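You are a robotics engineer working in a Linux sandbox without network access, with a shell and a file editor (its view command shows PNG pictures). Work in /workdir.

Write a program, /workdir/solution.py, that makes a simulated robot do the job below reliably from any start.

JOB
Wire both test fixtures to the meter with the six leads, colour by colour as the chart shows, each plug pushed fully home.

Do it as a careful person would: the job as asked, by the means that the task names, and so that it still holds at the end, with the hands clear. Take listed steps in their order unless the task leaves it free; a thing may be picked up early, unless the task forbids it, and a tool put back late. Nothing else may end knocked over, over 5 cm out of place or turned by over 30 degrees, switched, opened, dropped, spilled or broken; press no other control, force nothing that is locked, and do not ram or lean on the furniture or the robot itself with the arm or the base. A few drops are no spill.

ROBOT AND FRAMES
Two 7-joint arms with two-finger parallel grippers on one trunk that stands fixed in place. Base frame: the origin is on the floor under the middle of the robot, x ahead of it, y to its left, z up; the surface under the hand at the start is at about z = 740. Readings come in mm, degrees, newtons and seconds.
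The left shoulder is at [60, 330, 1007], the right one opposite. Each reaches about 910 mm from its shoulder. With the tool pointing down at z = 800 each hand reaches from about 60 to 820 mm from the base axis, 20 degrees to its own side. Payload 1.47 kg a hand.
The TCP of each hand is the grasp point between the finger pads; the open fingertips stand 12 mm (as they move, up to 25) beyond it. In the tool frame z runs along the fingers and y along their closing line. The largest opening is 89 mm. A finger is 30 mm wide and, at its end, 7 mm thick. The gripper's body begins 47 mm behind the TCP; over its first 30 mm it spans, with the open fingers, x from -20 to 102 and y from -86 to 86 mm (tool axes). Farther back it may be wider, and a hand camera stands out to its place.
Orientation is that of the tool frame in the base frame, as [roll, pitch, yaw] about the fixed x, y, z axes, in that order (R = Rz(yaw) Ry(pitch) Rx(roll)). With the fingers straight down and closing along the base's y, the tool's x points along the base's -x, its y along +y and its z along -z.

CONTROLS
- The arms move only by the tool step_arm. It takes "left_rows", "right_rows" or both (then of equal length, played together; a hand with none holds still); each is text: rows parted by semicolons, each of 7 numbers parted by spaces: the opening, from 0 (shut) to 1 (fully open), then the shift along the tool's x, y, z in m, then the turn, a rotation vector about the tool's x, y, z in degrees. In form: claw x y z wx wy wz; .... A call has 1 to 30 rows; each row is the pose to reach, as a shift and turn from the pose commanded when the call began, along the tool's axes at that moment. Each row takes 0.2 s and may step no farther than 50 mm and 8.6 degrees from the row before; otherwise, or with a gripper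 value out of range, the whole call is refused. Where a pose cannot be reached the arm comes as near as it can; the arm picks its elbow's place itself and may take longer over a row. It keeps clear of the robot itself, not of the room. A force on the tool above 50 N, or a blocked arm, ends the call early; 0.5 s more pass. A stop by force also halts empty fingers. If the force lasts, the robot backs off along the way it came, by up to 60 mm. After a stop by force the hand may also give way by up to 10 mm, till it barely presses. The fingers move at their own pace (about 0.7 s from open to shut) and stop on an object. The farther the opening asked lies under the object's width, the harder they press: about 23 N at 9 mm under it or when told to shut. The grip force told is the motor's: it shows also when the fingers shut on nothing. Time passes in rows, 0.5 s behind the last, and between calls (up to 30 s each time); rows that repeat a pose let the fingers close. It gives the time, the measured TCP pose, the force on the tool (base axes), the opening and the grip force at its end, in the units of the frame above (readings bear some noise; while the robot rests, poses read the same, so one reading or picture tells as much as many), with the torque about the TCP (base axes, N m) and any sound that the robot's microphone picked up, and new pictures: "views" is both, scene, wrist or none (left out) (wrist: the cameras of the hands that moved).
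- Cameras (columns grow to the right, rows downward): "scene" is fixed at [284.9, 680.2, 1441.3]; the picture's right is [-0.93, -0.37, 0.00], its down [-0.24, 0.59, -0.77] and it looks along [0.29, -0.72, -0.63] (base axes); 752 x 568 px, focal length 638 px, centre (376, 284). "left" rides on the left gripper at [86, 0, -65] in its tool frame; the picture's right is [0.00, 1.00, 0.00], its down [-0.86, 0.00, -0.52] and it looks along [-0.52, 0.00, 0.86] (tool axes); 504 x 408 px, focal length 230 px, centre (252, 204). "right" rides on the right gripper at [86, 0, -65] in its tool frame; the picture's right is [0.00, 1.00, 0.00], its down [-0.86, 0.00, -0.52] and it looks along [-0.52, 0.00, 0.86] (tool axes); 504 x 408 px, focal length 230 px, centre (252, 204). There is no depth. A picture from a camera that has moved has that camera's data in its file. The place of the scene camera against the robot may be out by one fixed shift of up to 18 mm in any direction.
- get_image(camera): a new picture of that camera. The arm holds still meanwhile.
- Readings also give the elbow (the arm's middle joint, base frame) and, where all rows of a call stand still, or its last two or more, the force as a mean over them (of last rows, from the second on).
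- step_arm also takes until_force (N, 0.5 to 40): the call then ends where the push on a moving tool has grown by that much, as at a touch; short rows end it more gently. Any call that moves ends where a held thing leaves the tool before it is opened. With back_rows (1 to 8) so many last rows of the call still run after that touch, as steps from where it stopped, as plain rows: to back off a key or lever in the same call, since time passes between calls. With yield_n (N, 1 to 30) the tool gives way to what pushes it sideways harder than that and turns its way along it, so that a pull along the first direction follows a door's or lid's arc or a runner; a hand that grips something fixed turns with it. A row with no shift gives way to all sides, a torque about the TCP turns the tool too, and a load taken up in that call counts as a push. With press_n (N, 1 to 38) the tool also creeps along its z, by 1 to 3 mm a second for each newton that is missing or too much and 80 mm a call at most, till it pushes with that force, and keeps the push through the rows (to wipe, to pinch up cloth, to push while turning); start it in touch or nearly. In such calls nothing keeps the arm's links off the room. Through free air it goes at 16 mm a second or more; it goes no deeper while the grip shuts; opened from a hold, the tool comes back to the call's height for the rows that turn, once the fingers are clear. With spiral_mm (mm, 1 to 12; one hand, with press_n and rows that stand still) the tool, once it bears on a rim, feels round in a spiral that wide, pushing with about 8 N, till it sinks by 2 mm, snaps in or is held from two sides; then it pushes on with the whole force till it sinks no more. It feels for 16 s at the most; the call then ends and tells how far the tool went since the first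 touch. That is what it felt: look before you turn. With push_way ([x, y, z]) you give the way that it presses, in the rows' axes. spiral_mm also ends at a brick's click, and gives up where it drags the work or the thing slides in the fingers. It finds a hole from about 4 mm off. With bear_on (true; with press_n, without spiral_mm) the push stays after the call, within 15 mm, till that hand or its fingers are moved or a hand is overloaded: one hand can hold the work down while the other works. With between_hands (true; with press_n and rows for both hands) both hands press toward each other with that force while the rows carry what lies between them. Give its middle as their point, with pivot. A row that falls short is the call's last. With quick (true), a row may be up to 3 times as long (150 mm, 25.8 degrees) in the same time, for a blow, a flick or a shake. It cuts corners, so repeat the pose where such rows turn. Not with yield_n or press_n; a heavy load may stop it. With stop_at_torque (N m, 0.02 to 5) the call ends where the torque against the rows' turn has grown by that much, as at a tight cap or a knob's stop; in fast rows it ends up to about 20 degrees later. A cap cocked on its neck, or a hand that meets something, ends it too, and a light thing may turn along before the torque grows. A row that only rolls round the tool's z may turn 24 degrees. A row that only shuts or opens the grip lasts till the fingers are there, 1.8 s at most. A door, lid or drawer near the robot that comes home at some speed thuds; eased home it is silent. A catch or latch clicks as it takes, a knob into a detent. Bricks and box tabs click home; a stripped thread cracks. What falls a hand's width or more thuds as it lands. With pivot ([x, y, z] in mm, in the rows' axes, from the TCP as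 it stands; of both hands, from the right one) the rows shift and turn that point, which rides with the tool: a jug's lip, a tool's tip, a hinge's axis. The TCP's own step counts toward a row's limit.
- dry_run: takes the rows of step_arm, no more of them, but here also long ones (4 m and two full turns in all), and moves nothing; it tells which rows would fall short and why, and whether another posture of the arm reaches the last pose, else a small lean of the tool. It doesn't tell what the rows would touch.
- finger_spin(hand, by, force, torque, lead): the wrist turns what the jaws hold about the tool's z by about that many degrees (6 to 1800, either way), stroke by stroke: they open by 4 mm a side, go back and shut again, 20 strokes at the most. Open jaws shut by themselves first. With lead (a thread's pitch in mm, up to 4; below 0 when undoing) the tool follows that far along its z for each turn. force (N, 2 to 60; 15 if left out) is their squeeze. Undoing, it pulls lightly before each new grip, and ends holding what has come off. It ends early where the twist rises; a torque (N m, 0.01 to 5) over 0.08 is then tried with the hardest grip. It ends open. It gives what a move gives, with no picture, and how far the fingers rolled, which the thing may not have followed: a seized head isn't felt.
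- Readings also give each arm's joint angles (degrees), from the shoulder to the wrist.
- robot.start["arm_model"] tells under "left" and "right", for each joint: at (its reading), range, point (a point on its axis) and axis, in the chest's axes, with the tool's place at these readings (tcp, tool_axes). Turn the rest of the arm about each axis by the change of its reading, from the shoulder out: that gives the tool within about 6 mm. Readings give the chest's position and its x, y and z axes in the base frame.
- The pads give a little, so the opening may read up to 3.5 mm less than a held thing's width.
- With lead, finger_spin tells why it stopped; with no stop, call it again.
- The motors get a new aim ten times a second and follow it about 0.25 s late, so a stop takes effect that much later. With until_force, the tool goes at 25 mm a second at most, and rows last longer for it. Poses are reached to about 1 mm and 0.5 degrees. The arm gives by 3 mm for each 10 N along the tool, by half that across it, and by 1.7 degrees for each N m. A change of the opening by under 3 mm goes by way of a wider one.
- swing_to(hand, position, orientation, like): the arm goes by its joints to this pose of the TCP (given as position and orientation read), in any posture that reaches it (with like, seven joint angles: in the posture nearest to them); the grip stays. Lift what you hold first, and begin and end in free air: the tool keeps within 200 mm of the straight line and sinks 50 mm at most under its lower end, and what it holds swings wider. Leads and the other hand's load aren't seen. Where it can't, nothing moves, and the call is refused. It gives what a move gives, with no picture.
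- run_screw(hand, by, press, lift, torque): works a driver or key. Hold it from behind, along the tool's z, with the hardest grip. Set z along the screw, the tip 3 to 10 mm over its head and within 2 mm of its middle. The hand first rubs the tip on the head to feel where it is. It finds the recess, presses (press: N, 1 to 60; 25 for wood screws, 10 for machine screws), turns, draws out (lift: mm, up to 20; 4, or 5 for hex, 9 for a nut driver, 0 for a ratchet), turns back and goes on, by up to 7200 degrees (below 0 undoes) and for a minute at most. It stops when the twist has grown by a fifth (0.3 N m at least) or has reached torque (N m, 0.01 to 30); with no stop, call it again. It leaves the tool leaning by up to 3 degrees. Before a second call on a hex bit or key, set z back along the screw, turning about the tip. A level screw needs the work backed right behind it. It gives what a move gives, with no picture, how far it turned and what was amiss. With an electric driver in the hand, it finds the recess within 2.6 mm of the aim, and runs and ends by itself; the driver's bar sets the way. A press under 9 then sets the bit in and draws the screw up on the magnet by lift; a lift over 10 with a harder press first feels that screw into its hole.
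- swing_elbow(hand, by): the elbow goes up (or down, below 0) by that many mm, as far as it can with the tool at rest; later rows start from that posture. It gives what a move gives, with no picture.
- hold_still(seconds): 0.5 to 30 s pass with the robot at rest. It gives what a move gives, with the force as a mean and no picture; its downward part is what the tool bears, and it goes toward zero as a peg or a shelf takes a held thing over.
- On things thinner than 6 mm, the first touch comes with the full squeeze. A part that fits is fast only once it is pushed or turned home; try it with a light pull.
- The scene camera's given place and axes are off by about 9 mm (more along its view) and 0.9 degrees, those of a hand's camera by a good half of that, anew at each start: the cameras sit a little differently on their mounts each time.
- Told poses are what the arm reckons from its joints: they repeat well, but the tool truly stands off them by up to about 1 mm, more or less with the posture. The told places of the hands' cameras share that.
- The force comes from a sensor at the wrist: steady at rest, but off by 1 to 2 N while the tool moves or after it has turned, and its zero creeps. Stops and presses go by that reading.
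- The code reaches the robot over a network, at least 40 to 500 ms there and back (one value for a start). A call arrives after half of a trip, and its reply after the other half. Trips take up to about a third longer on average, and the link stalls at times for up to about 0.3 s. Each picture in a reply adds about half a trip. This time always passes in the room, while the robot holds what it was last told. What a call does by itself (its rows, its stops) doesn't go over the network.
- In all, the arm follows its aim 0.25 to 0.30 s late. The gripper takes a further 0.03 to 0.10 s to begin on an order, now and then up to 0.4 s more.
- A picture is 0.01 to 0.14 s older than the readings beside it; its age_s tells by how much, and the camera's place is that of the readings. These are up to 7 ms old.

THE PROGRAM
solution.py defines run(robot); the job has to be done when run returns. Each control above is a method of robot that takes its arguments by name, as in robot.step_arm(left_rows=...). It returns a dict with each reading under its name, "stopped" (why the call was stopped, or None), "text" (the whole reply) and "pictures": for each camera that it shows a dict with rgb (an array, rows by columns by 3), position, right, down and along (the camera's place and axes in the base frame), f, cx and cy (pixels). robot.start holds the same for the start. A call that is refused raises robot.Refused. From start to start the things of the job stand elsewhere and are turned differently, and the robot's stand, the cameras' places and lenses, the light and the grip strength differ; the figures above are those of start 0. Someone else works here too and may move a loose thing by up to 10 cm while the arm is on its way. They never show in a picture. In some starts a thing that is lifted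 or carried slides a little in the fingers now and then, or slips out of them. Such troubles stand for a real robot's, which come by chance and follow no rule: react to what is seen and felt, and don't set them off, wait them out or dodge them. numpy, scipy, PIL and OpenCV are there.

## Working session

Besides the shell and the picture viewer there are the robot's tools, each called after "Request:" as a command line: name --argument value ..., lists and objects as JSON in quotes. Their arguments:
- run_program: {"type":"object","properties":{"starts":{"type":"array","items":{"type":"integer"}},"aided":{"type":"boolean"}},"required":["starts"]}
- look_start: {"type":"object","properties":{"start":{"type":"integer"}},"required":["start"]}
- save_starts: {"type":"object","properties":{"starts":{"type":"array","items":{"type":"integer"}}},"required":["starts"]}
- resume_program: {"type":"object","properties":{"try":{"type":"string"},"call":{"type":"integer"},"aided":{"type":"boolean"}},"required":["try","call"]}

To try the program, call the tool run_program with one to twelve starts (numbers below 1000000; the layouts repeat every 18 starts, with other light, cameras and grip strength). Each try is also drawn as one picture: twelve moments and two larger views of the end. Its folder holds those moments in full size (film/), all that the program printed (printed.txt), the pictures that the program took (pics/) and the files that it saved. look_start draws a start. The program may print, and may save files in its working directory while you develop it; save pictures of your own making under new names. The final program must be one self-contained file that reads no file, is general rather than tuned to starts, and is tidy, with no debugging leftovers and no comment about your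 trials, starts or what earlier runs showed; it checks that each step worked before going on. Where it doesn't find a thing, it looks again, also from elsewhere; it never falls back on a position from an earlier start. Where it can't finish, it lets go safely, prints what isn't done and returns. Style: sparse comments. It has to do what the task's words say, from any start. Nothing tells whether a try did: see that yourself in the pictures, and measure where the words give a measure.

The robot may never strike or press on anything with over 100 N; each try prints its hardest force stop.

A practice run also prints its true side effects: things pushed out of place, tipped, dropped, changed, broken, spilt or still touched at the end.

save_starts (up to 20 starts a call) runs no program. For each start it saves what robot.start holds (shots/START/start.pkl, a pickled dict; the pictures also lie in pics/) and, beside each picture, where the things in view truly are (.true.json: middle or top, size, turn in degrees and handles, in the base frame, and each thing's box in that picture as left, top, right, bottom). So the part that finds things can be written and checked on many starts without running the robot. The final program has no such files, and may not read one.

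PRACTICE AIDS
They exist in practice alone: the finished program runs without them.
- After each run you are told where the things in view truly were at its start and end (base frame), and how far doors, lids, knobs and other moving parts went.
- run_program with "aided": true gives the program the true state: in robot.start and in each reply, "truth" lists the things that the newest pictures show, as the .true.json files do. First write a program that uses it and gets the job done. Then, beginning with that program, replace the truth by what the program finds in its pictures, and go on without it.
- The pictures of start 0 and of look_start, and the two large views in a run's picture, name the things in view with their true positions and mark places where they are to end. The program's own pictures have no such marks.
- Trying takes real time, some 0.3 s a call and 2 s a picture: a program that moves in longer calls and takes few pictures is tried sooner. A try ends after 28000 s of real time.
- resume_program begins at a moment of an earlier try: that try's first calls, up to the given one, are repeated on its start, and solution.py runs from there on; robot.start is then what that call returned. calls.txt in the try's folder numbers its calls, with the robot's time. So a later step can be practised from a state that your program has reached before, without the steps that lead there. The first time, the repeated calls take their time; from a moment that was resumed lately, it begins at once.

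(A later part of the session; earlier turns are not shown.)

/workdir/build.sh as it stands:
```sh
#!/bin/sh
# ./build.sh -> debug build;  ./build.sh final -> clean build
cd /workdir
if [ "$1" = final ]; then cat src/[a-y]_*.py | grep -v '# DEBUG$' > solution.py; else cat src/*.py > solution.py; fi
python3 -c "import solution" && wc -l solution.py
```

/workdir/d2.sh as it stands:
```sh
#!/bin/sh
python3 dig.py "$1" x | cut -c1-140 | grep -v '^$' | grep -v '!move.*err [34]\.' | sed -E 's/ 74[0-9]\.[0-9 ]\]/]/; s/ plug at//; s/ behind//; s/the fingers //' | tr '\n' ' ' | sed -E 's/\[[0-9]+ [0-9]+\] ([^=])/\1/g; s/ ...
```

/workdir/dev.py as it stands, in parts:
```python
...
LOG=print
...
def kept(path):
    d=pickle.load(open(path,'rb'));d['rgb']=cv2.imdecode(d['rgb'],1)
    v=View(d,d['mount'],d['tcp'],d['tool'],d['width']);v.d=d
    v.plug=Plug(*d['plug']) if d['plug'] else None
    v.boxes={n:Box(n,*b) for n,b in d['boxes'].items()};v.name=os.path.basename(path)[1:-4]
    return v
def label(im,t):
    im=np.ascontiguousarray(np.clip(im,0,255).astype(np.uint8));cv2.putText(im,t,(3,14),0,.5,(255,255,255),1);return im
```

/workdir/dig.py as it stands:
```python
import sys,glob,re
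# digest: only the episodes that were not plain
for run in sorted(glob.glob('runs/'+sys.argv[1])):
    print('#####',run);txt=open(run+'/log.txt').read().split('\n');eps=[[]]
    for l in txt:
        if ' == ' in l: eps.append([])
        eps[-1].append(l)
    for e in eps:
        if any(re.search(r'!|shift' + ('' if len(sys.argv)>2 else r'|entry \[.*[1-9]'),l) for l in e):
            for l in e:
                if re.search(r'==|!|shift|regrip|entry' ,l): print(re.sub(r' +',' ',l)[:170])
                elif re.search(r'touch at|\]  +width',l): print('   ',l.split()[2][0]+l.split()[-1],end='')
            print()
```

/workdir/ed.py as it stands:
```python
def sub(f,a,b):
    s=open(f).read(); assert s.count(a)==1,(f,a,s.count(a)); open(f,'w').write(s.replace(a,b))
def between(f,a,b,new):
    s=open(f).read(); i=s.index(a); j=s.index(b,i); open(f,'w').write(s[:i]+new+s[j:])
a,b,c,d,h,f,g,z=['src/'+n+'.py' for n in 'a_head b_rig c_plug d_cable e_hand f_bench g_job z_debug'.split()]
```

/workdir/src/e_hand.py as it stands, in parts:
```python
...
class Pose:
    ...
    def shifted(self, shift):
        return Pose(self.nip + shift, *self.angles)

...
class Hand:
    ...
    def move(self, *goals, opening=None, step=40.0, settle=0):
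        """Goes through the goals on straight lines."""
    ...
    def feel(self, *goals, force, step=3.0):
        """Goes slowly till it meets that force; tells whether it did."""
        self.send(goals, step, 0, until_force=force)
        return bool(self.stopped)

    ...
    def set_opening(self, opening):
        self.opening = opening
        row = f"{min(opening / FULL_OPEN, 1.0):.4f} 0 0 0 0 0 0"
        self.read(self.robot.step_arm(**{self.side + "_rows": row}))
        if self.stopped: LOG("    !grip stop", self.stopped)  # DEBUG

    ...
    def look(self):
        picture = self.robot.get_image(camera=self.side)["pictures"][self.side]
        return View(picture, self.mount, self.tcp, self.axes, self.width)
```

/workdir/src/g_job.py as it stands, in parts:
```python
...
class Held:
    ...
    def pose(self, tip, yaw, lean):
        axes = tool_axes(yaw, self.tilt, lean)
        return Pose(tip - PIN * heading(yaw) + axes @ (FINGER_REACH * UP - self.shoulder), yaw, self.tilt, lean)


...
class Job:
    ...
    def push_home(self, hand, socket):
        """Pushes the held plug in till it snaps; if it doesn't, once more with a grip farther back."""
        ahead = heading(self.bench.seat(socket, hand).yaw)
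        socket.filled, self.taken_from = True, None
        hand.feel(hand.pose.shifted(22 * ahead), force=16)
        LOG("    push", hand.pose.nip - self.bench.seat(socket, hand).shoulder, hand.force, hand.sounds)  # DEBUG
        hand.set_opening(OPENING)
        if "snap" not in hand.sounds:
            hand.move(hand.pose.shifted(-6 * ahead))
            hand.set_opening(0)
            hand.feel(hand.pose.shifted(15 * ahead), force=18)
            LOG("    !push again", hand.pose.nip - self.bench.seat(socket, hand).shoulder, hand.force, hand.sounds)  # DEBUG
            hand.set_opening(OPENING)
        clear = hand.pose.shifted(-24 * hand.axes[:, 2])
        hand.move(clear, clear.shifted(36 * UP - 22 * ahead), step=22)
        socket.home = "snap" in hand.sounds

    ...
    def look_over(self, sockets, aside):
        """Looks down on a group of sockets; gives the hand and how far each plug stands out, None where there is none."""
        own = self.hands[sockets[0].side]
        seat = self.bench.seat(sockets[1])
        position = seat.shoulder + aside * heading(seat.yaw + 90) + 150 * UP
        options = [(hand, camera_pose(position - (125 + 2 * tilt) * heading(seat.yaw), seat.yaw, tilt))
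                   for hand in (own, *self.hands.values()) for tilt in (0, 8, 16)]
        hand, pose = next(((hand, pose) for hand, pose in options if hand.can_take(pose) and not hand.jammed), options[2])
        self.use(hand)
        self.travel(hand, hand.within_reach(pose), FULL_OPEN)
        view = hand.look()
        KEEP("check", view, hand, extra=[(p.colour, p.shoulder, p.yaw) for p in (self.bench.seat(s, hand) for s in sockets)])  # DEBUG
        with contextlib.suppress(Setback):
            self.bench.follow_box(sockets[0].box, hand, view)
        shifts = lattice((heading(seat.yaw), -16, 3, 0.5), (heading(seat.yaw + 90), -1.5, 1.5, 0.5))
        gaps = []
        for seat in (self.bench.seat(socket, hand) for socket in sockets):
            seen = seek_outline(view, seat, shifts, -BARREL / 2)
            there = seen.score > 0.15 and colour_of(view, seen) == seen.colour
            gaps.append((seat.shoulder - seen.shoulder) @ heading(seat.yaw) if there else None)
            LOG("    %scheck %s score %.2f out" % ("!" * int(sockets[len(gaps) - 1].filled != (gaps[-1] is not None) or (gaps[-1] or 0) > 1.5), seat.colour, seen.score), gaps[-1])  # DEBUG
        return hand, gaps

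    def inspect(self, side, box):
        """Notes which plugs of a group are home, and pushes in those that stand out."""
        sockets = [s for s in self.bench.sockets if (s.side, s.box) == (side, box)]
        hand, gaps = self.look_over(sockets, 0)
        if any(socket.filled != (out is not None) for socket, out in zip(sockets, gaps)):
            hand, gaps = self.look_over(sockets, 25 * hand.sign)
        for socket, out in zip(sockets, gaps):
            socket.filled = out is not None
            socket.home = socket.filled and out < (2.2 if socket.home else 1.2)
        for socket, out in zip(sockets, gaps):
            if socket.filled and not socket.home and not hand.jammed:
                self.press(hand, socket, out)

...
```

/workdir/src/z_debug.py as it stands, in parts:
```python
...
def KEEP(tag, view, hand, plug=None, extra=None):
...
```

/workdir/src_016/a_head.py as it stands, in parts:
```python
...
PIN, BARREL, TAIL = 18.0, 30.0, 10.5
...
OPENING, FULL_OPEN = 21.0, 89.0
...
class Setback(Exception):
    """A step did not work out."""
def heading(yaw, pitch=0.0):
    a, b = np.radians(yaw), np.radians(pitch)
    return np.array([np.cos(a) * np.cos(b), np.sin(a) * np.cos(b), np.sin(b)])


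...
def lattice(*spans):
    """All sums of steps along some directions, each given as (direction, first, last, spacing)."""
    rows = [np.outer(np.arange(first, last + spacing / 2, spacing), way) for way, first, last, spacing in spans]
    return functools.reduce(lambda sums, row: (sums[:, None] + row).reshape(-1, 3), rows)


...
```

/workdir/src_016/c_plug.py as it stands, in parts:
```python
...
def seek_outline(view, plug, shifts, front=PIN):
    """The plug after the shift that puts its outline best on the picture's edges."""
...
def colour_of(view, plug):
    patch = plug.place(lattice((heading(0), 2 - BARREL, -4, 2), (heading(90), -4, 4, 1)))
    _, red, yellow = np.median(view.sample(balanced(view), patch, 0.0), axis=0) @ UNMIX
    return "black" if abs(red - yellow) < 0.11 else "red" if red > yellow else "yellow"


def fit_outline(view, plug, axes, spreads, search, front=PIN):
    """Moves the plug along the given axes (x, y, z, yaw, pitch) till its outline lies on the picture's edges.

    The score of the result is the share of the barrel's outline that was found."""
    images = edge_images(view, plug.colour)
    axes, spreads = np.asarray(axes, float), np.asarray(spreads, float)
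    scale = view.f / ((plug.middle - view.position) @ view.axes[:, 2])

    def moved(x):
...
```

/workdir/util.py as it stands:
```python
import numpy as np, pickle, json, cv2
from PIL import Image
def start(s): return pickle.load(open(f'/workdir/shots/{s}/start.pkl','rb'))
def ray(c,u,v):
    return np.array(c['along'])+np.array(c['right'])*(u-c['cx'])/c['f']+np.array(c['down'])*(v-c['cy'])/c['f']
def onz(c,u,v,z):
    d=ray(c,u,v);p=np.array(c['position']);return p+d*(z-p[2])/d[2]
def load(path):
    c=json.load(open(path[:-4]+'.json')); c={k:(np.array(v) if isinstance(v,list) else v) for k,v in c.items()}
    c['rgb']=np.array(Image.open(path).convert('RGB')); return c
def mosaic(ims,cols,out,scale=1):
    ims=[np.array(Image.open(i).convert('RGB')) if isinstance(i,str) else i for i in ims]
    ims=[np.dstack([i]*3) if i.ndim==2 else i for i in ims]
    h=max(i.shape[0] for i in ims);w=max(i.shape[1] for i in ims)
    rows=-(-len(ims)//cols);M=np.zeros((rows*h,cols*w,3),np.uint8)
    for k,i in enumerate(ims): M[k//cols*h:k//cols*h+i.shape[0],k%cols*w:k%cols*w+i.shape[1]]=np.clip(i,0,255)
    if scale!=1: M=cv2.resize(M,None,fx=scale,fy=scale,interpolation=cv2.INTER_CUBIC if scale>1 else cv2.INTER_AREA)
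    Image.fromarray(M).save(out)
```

Request:
run_program --starts '[38,52,48]' --aided true

```text
start 38: the program ran to its end; ended at 976 s after 519 calls; force stops 0; side effects: none; picture: runs/022_start38/film.png
truly, at the start (base frame, mm): red test lead middle [324.0, 230.0, 743.0]; red plug middle [453.0, 270.0, 746.0], turned -86.0 degrees; red plug middle [459.0, 205.0, 746.0], turned -87.0 degrees; black test lead middle [346.0, 2.0, 743.0]; black plug middle [446.0, 94.0, 746.0], turned -61.0 degrees; black plug middle [477.0, 38.0, 746.0], turned -61.0 degrees; yellow test lead middle [395.0, 222.0, 743.0]; yellow plug middle [532.0, 259.0, 746.0], turned -88.0 degrees; yellow plug middle [523.0, 195.0, 746.0], turned -83.0 degrees; yellow test lead middle [363.0, -83.0, 743.0]; yellow plug middle [494.0, -36.0, 746.0], turned -82.0 degrees; yellow plug middle [494.0, -98.0, 746.0], turned -91.0 degrees; black test lead middle [297.0, -337.0, 743.0]; black plug middle [418.0, -275.0, 746.0], turned -76.0 degrees; black plug middle [433.0, -337.0, 746.0], turned -76.0 degrees; red test lead middle [345.0, -133.0, 744.0]
truly, at the end (base frame, mm): red test lead middle [447.0, 213.0, 760.0]; red plug middle [575.0, 305.0, 782.0], turned -93.0 degrees; red plug middle [566.0, 116.0, 782.0], turned -90.0 degrees; black test lead middle [447.0, 169.0, 762.0]; black plug middle [573.0, 269.0, 782.0], turned -93.0 degrees; black plug middle [566.0, 80.0, 782.0], turned -90.0 degrees; yellow test lead middle [447.0, 152.0, 761.0]; yellow plug middle [571.0, 233.0, 782.0], turned -93.0 degrees; yellow plug middle [566.0, 44.0, 782.0], turned -90.0 degrees; yellow test lead middle [440.0, -139.0, 758.0]; yellow plug middle [566.0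, -100.0, 782.0], turned -90.0 degrees; yellow plug middle [570.0, -196.0, 782.0], turned -106.0 degrees; black test lead middle [453.0, -125.0, 769.0]; black plug middle [566.0, -64.0, 782.0], turned 90.0 degrees; black plug middle [560.0, -231.0, 782.0], turned -106.0 degrees; red test lead middle [443.0, -145.0, 767.0]
All twelve plugs are home.

start 52: the program ran to its end; ended at 907 s after 522 calls; force stops 0; side effects: none; picture: runs/022_start52/film.png
truly, at the start (base frame, mm): red test lead middle [464.0, 263.0, 743.0]; red plug middle [598.0, 238.0, 746.0], turned -114.0 degrees; red plug middle [572.0, 180.0, 746.0], turned -114.0 degrees; black test lead middle [466.0, -53.0, 743.0]; black plug middle [600.0, -29.0, 746.0], turned -94.0 degrees; black plug middle [596.0, -93.0, 746.0], turned -94.0 degrees; yellow test lead middle [420.0, 74.0, 743.0]; yellow plug middle [554.0, 100.0, 746.0], turned -92.0 degrees; yellow plug middle [551.0, 36.0, 746.0], turned -92.0 degrees; yellow test lead middle [427.0, -163.0, 743.0]; yellow plug middle [563.0, -158.0, 746.0], turned -102.0 degrees; yellow plug middle [550.0, -221.0, 746.0], turned -102.0 degrees; black test lead middle [452.0, -420.0, 743.0]; black plug middle [588.0, -405.0, 746.0], turned -97.0 degrees; black plug middle [580.0, -469.0, 746.0], turned -97.0 degrees; red test lead middle [426.0, -259.0, 743.0]
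truly, at the end (base frame, mm): red test lead middle [565.0, 33.0, 761.0]; red plug middle [663.0, 150.0, 782.0], turned -74.0 degrees; red plug middle [653.0, -21.0, 782.0], turned -86.0 degrees; black test lead middle [540.0, 22.0, 759.0]; black plug middle [673.0, 116.0, 782.0], turned -74.0 degrees; black plug middle [656.0, -57.0, 782.0], turned -86.0 degrees; yellow test lead middle [548.0, -14.0, 758.0]; yellow plug middle [683.0, 81.0, 782.0], turned -74.0 degrees; yellow plug middle [659.0, -92.0, 782.0], turned -86.0 degrees; yellow test lead middle [543.0, -250.0, 756.0]; yellow plug middle [669.0, -236.0, 782.0], turned -86.0 degrees; yellow plug middle [663.0, -321.0, 782.0], turned -101.0 degrees; black test lead middle [559.0, -256.0, 768.0]; black plug middle [667.0, -200.0, 782.0], turned -85.0 degrees; black plug middle [656.0, -356.0, 782.0], turned -101.0 degrees; red test lead middle [537.0, -270.0, 761.0]
All twelve plugs are home.

start 48: the program ran to its end; ended at 812 s after 457 calls; force stops 0; side effects: none; picture: runs/022_start48/film.png
truly, at the start (base frame, mm): red test lead middle [432.0, 223.0, 743.0]; red plug middle [551.0, 289.0, 746.0], turned -74.0 degrees; red plug middle [569.0, 228.0, 746.0], turned -74.0 degrees; black test lead middle [438.0, -37.0, 744.0]; black plug middle [558.0, 23.0, 746.0], turned -74.0 degrees; black plug middle [575.0, -39.0, 746.0], turned -81.0 degrees; yellow test lead middle [463.0, 72.0, 743.0]; yellow plug middle [570.0, 156.0, 746.0], turned -65.0 degrees; yellow plug middle [596.0, 98.0, 746.0], turned -65.0 degrees; yellow test lead middle [436.0, -99.0, 743.0]; yellow plug middle [570.0, -94.0, 746.0], turned -93.0 degrees; yellow plug middle [561.0, -154.0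, 746.0], turned -101.0 degrees; black test lead middle [410.0, -437.0, 743.0]; black plug middle [530.0, -371.0, 746.0], turned -75.0 degrees; black plug middle [547.0, -433.0, 746.0], turned -75.0 degrees; red test lead middle [426.0, -283.0, 743.0]
truly, at the end (base frame, mm): red test lead middle [501.0, 121.0, 753.0]; red plug middle [488.0, 323.0, 747.0], turned -4.0 degrees; red plug middle [664.0, 25.0, 782.0], turned -93.0 degrees; black test lead middle [542.0, 76.0, 761.0]; black plug middle [669.0, 169.0, 782.0], turned -92.0 degrees; black plug middle [662.0, -11.0, 782.0], turned -94.0 degrees; yellow test lead middle [541.0, 59.0, 760.0]; yellow plug middle [668.0, 133.0, 782.0], turned -92.0 degrees; yellow plug middle [660.0, -47.0, 782.0], turned -94.0 degrees; yellow test lead middle [522.0, -226.0, 760.0]; yellow plug middle [651.0, -190.0, 782.0], turned -94.0 degrees; yellow plug middle [650.0, -287.0, 782.0], turned -97.0 degrees; black test lead middle [543.0, -226.0, 767.0]; black plug middle [653.0, -155.0, 782.0], turned 87.0 degrees; black plug middle [646.0, -322.0, 782.0], turned -97.0 degrees; red test lead middle [539.0, -239.0, 765.0]
Not done: red plug at fixture A1
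```

```bash
cd /workdir && ./d2.sh '022*' 400
```

```text
# runs/022_start38 
[33] red fixture B3 [ 454.8 -226.8] -30.0 right tilt 6 skew 0 room 27.1 entry [0. 0.] t-0.1 w12.7!INJECT half in !check red score 0.51 out 7.499999999999955 
[63] red meter B [ 458.8 -163.] -40.0 right tilt 6 skew 0 room 35.5 entry [0. 0.] t-0.1 w12.7!INJECT drop !SETBACK the plug slipped out 
[108] yellow meter B [488.5 -37.] 10.0 right tilt 6 skew 0 room 2.8 entry [0. 0.] t-0.3 w12.7!INJECT half in !check yellow score 0.57 out 6.000000000000023 
[176] black meter B [ 438.7 -262.] -70.0 right tilt 6 skew 0 room 16.6 entry [0. 0.] t-0.1 w12.7!INJECT drop !SETBACK the plug slipped out 
[202] black meter B [528.5 -71.2] 30.0 shift: right hold 95, skew 0 tilt 1 room 4.1, by [-56.3 32.5 0. ] yaw 47 turn 0 t-0.1 w2.1 
[221] black meter B [438. -21.5] 90.0 left tilt 6 skew 0 room -1.0 entry [54. 27.] t4.2 t3.7 w13.1!slide -5.6 0.1 width 12.7 !push again [-13.7 1.6 -1.2] [-1.3 -0.2 -0.4] !check black score 0.06 out None !check black score 0.04 out None 
[257] black meter B [534.5 -49.2] 10.0 shift: right hold 45, skew 0 tilt 1 room -1.0, by [-10.9 125.1 0. ] yaw 20 turn 38 t3.2!SETBACK came down on something 
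[270] black meter B [534. -42.] 15.0 shift: right hold 75, skew 0 tilt 1 room -1.0, by [-42.9 48.4 0. ] yaw 36 turn 34 t-0.3 w3.6!jerk after 27 [2.5 0.1 0.8] !jerk after 3 [3.6 0.1 0.9] 
[291] black meter B [527.2 -35.2] 15.0 shift: right hold 110, skew 0 tilt 1 room -1.0, by [-47. -17.1 0. ] yaw 63 turn 0 t3.1!SETBACK came down on something 
[304] black meter B [527.2 -37.8] 10.0 shift: right hold 175, skew 0 tilt 1 room -1.0, by [-38.3 -32.1 0. ] yaw 45 turn 0 t-0.3 w2.5!jerk after 43 [ 3.1 -0.4 0. ] !jerk after 2 [ 3.7 -0.3 0.3] !snagged [ 390.5 -163.6 842.4] [ 2.7 -0.9 -1.3] 
[327] black meter B [511. -66.] 0.0 right tilt 6 skew 0 room 4.1 entry [0. 0.] t-0.1 w12.3!INJECT half in 
[369] yellow fixture A3 [525.8 259.] 0.0 left tilt 6 skew 0 room 8.8 entry [0. 0.] t1.0 w12.7!INJECT drop !SETBACK the plug slipped out 
[477] yellow meter A [530. 193.] 10.0 right tilt 6 skew 0 room 2.7 entry [0. 0.] t-0.4 w12.7!check black score 0.46 out 6.000000000000028 
# runs/022_start48 
[32] yellow fixture B1 [ 555.8 -152.] -10.0 right tilt 6 skew 0 room 28.4 entry [0. 0.] t0.9 w12.7!INJECT half in !check yellow score 0.68 out 6.4999999999999885 
[62] yellow meter B [570.2 -90.8] 25.0 right tilt 6 skew 0 room 19.5 entry [0. 0.] t1.2 w12.7!INJECT drop !SETBACK the plug slipped out 
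[107] red fixture B3 [ 550.2 -326.8] -5.0 right tilt 6 skew 0 room 16.6 entry [0. 0.] t1.1 w12.7!INJECT half in !check red score 0.51 out 5.999999999999986 
[177] black meter B [ 544. -365.] -65.0 right tilt 6 skew 0 room 4.2 entry [0. 0.] t1.2 w12.7!INJECT drop !SETBACK the plug slipped out 
[203] black meter B [ 619.5 -158.2] 30.0 shift: right hold 100, skew 0 tilt 1 room -0.9, by [-50. 0. 0.] yaw 46 turn 0 t0.9 w2.1 
[248] yellow fixture A3 [564.8 154.] 25.0 left tilt 6 skew 0 room 35.7 entry [0. 0.] t1.0 w12.7!INJECT half in 
[286] black meter A [575.5 -39.8] -35.0 left tilt 6 skew 0 room 41.2 entry [0. 0.] t0.9 w12.7!INJECT drop !SETBACK the plug slipped out !check yellow score 0.66 out 6.000000000000029 
[378] red fixture A1 [547.8 287.] 55.0 shift: right hold 80, skew 0 tilt 1 room 68.2, by [-69.3 40. 0. ] yaw 61 turn 0 t0.9 w2.5 
# runs/022_start52 
[32] yellow meter B [ 557.5 -158.] -10.0 right tilt 6 skew 0 room 32.5 entry [0. 0.] t1.6 w12.8!INJECT half in !check yellow score 0.63 out 7.500000000000008 
[62] red meter B [ 553.5 -292.8] -30.0 right tilt 6 skew 0 room 26.4 entry [0. 0.] t1.6 w12.8!INJECT drop !SETBACK the plug slipped out 
[87] red meter B [ 600.8 -220.8] 0.0 right tilt 6 skew 0 room -1.0 entry [ 0. -27.] t1.8 w3.8!SETBACK did not close on the plug 
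[125] black fixture B2 [ 573.2 -469.8] -10.0 right tilt 6 skew 0 room 32.8 entry [0. 0.] t1.9 w12.8!probe [0.3 0.3 1. ] [-0.7 -1.1 1.1] tilt 5 [-0.6 0.2 0. ] lean 0 !INJECT half in !check black score 0.46 out 4.000000000000028 
[201] red fixture B3 [ 525.8 -349.8] -50.0 right tilt 6 skew 0 room 33.6 entry [0. 0.] t1.9 w12.8!INJECT drop !SETBACK the plug slipped out 
[228] red fixture B3 [ 620.2 -386.] -30.0 shift: right hold 45, skew 0 tilt 1 room 11.7, by [-45.5 19.6 0. ] yaw -27 turn -3 t1.6 w2.9 
[247] red fixture B3 [ 573. -370.] -35.0 shift: right hold 75, skew 0 tilt 1 room 18.6, by [-39.6 30.2 0. ] yaw -41 turn 2 t1.7 w2.9 
[266] red fixture B3 [ 528.2 -345.] -45.0 shift: right hold 55, skew 0 tilt 1 room 5.3, by [-39.5 28.5 0. ] yaw -47 turn -5 t1.8 w2.9 
[306] black meter A [588.5 -92.8] -5.0 left tilt 6 skew 0 room 27.2 entry [0. 0.] t0.9 w12.8!INJECT half in 
[344] yellow fixture A3 [551. 100.2] 40.0 left tilt 6 skew 0 room 34.3 entry [0. 0.] t0.9 w13.1!INJECT drop !SETBACK the plug slipped out !check black score 0.46 out 5.00000000000005 
[435] red meter A [586. 173.5] 65.0 !move right [584.5 170.3 794.4] 65 6 err 103.3 -3.9 [ 0.1 0.1 -0.2] None [11.4, 75.2, 91.4, 53.4, -79.5, 94.3, -175.2] !move right [584.5 170.3 794.4] 65 6 err 81.2 -3.4 [-0.1 0.1 -0.6] None [11.8, 80.6, 97.5, 53.8, -87.4, 95.9, -175.1] !SETBACK the arm fell short !box A [ 1.3 -0.2 0. ] 0.2 
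[448] red meter A [588. 172.8] 65.0 shift: right hold 0, skew -24 tilt 6 room 7.1, by [-49.2 -0.3 0. ] yaw 41 turn 15 t1.6 w13.1 
[467] red meter A [543. 175.2] 85.0 !move right [542.7 171.8 794.4] 73 6 err 23.3 -3.9 [-0.3 -0.4 0.3] None [8.6, 86.6, 97.4, 65.2, -90.6, 93.0, -175.2] !move right [542.7 171.8 794.4] 73 6 err 23.4 -4.0 [-0.1 -0.1 0.1] None [8.6, 86.6, 97.4, 65.2, -90.6, 93.0, -175.1] !SETBACK the arm fell short 
[478] red meter A [542.8 175.2] 85.0 shift: right hold 100, skew 0 tilt 1 room -1.0, by [-152.6 -26.9 0. ] yaw 55 turn 0 t4.9!SETBACK came down on something 
```

```bash
cd /workdir && python3 - <<'E'
from ed import *
sub(c,'''def fit_outline(view, plug, axes''','''def stands_out(view, seat):
    """How far a plug stands out from its seat; None if it isn't in the socket."""
    ahead = heading(seat.yaw)
    seen = seek_outline(view, seat, lattice((ahead, -20, 3, 0.5), (heading(seat.yaw + 90), -1.5, 1.5, 0.5)), -BARREL / 2)
    out = (seat.shoulder - seen.shoulder) @ ahead
    LOG("      stands %s score %.2f out %.1f" % (seat.colour, seen.score, out))  # DEBUG
    return out if seen.score > 0.15 and out < 15 and colour_of(view, seen) == seen.colour else None


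def fit_outline(view, plug, axes''')
between(g,"        shifts = lattice((heading(seat.yaw), -16, 3, 0.5)","    def inspect(",'''        return hand, [stands_out(view, self.bench.seat(socket, hand)) for socket in sockets]

''')
sub(g,'''            socket.filled = out is not None
''','''            if socket.filled != (out is not None) or (out or 0) > 1.5: LOG("    !check", socket, out)  # DEBUG
            socket.filled = out is not None
''')
between(g,"        socket.filled, self.taken_from = True, None\n","            hand.move(hand.pose.shifted(-6 * ahead))",'''        hand.feel(hand.pose.shifted(22 * ahead), force=16)
        LOG("    push", hand.pose.nip - self.bench.seat(socket, hand).shoulder, hand.force, hand.sounds)  # DEBUG
        if "snap" not in hand.sounds: KEEP("nosnap", hand.look(), hand, seat)  # DEBUG
        if "snap" not in hand.sounds and stands_out(hand.look(), seat) is None:
            raise Setback("the pin is not in the hole")
        socket.filled, self.taken_from = True, None
        hand.set_opening(OPENING)
        if "snap" not in hand.sounds:
''')
sub(g,'''once more with a grip farther back."""
        ahead = heading(self.bench.seat(socket, hand).yaw)
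''','''once more with a grip farther back."""
        seat = self.bench.seat(socket, hand)
        ahead = heading(seat.yaw)
''')
sub(g,'''        if "snap" not in hand.sounds: KEEP("nosnap", hand.look(), hand, seat)  # DEBUG
''','''        v = hand.look(); KEEP("pushed", v, hand, seat); LOG("    pushed out", stands_out(v, seat))  # DEBUG
''')
E
./build.sh; python3 - <<'E'
from dev import *
ims=[]
for r in ('021_start38','021_start47','016_start36'):
    for f in sorted(glob.glob(f'runs/{r}/v*_survey0.pkl'))[-1:]:
        v=kept(f);ims.append(label(v.rgb[::-1,::-1],r))
mosaic(ims,3,'tmp/a.png',1.2)
E
```

```text
1693 solution.py
```

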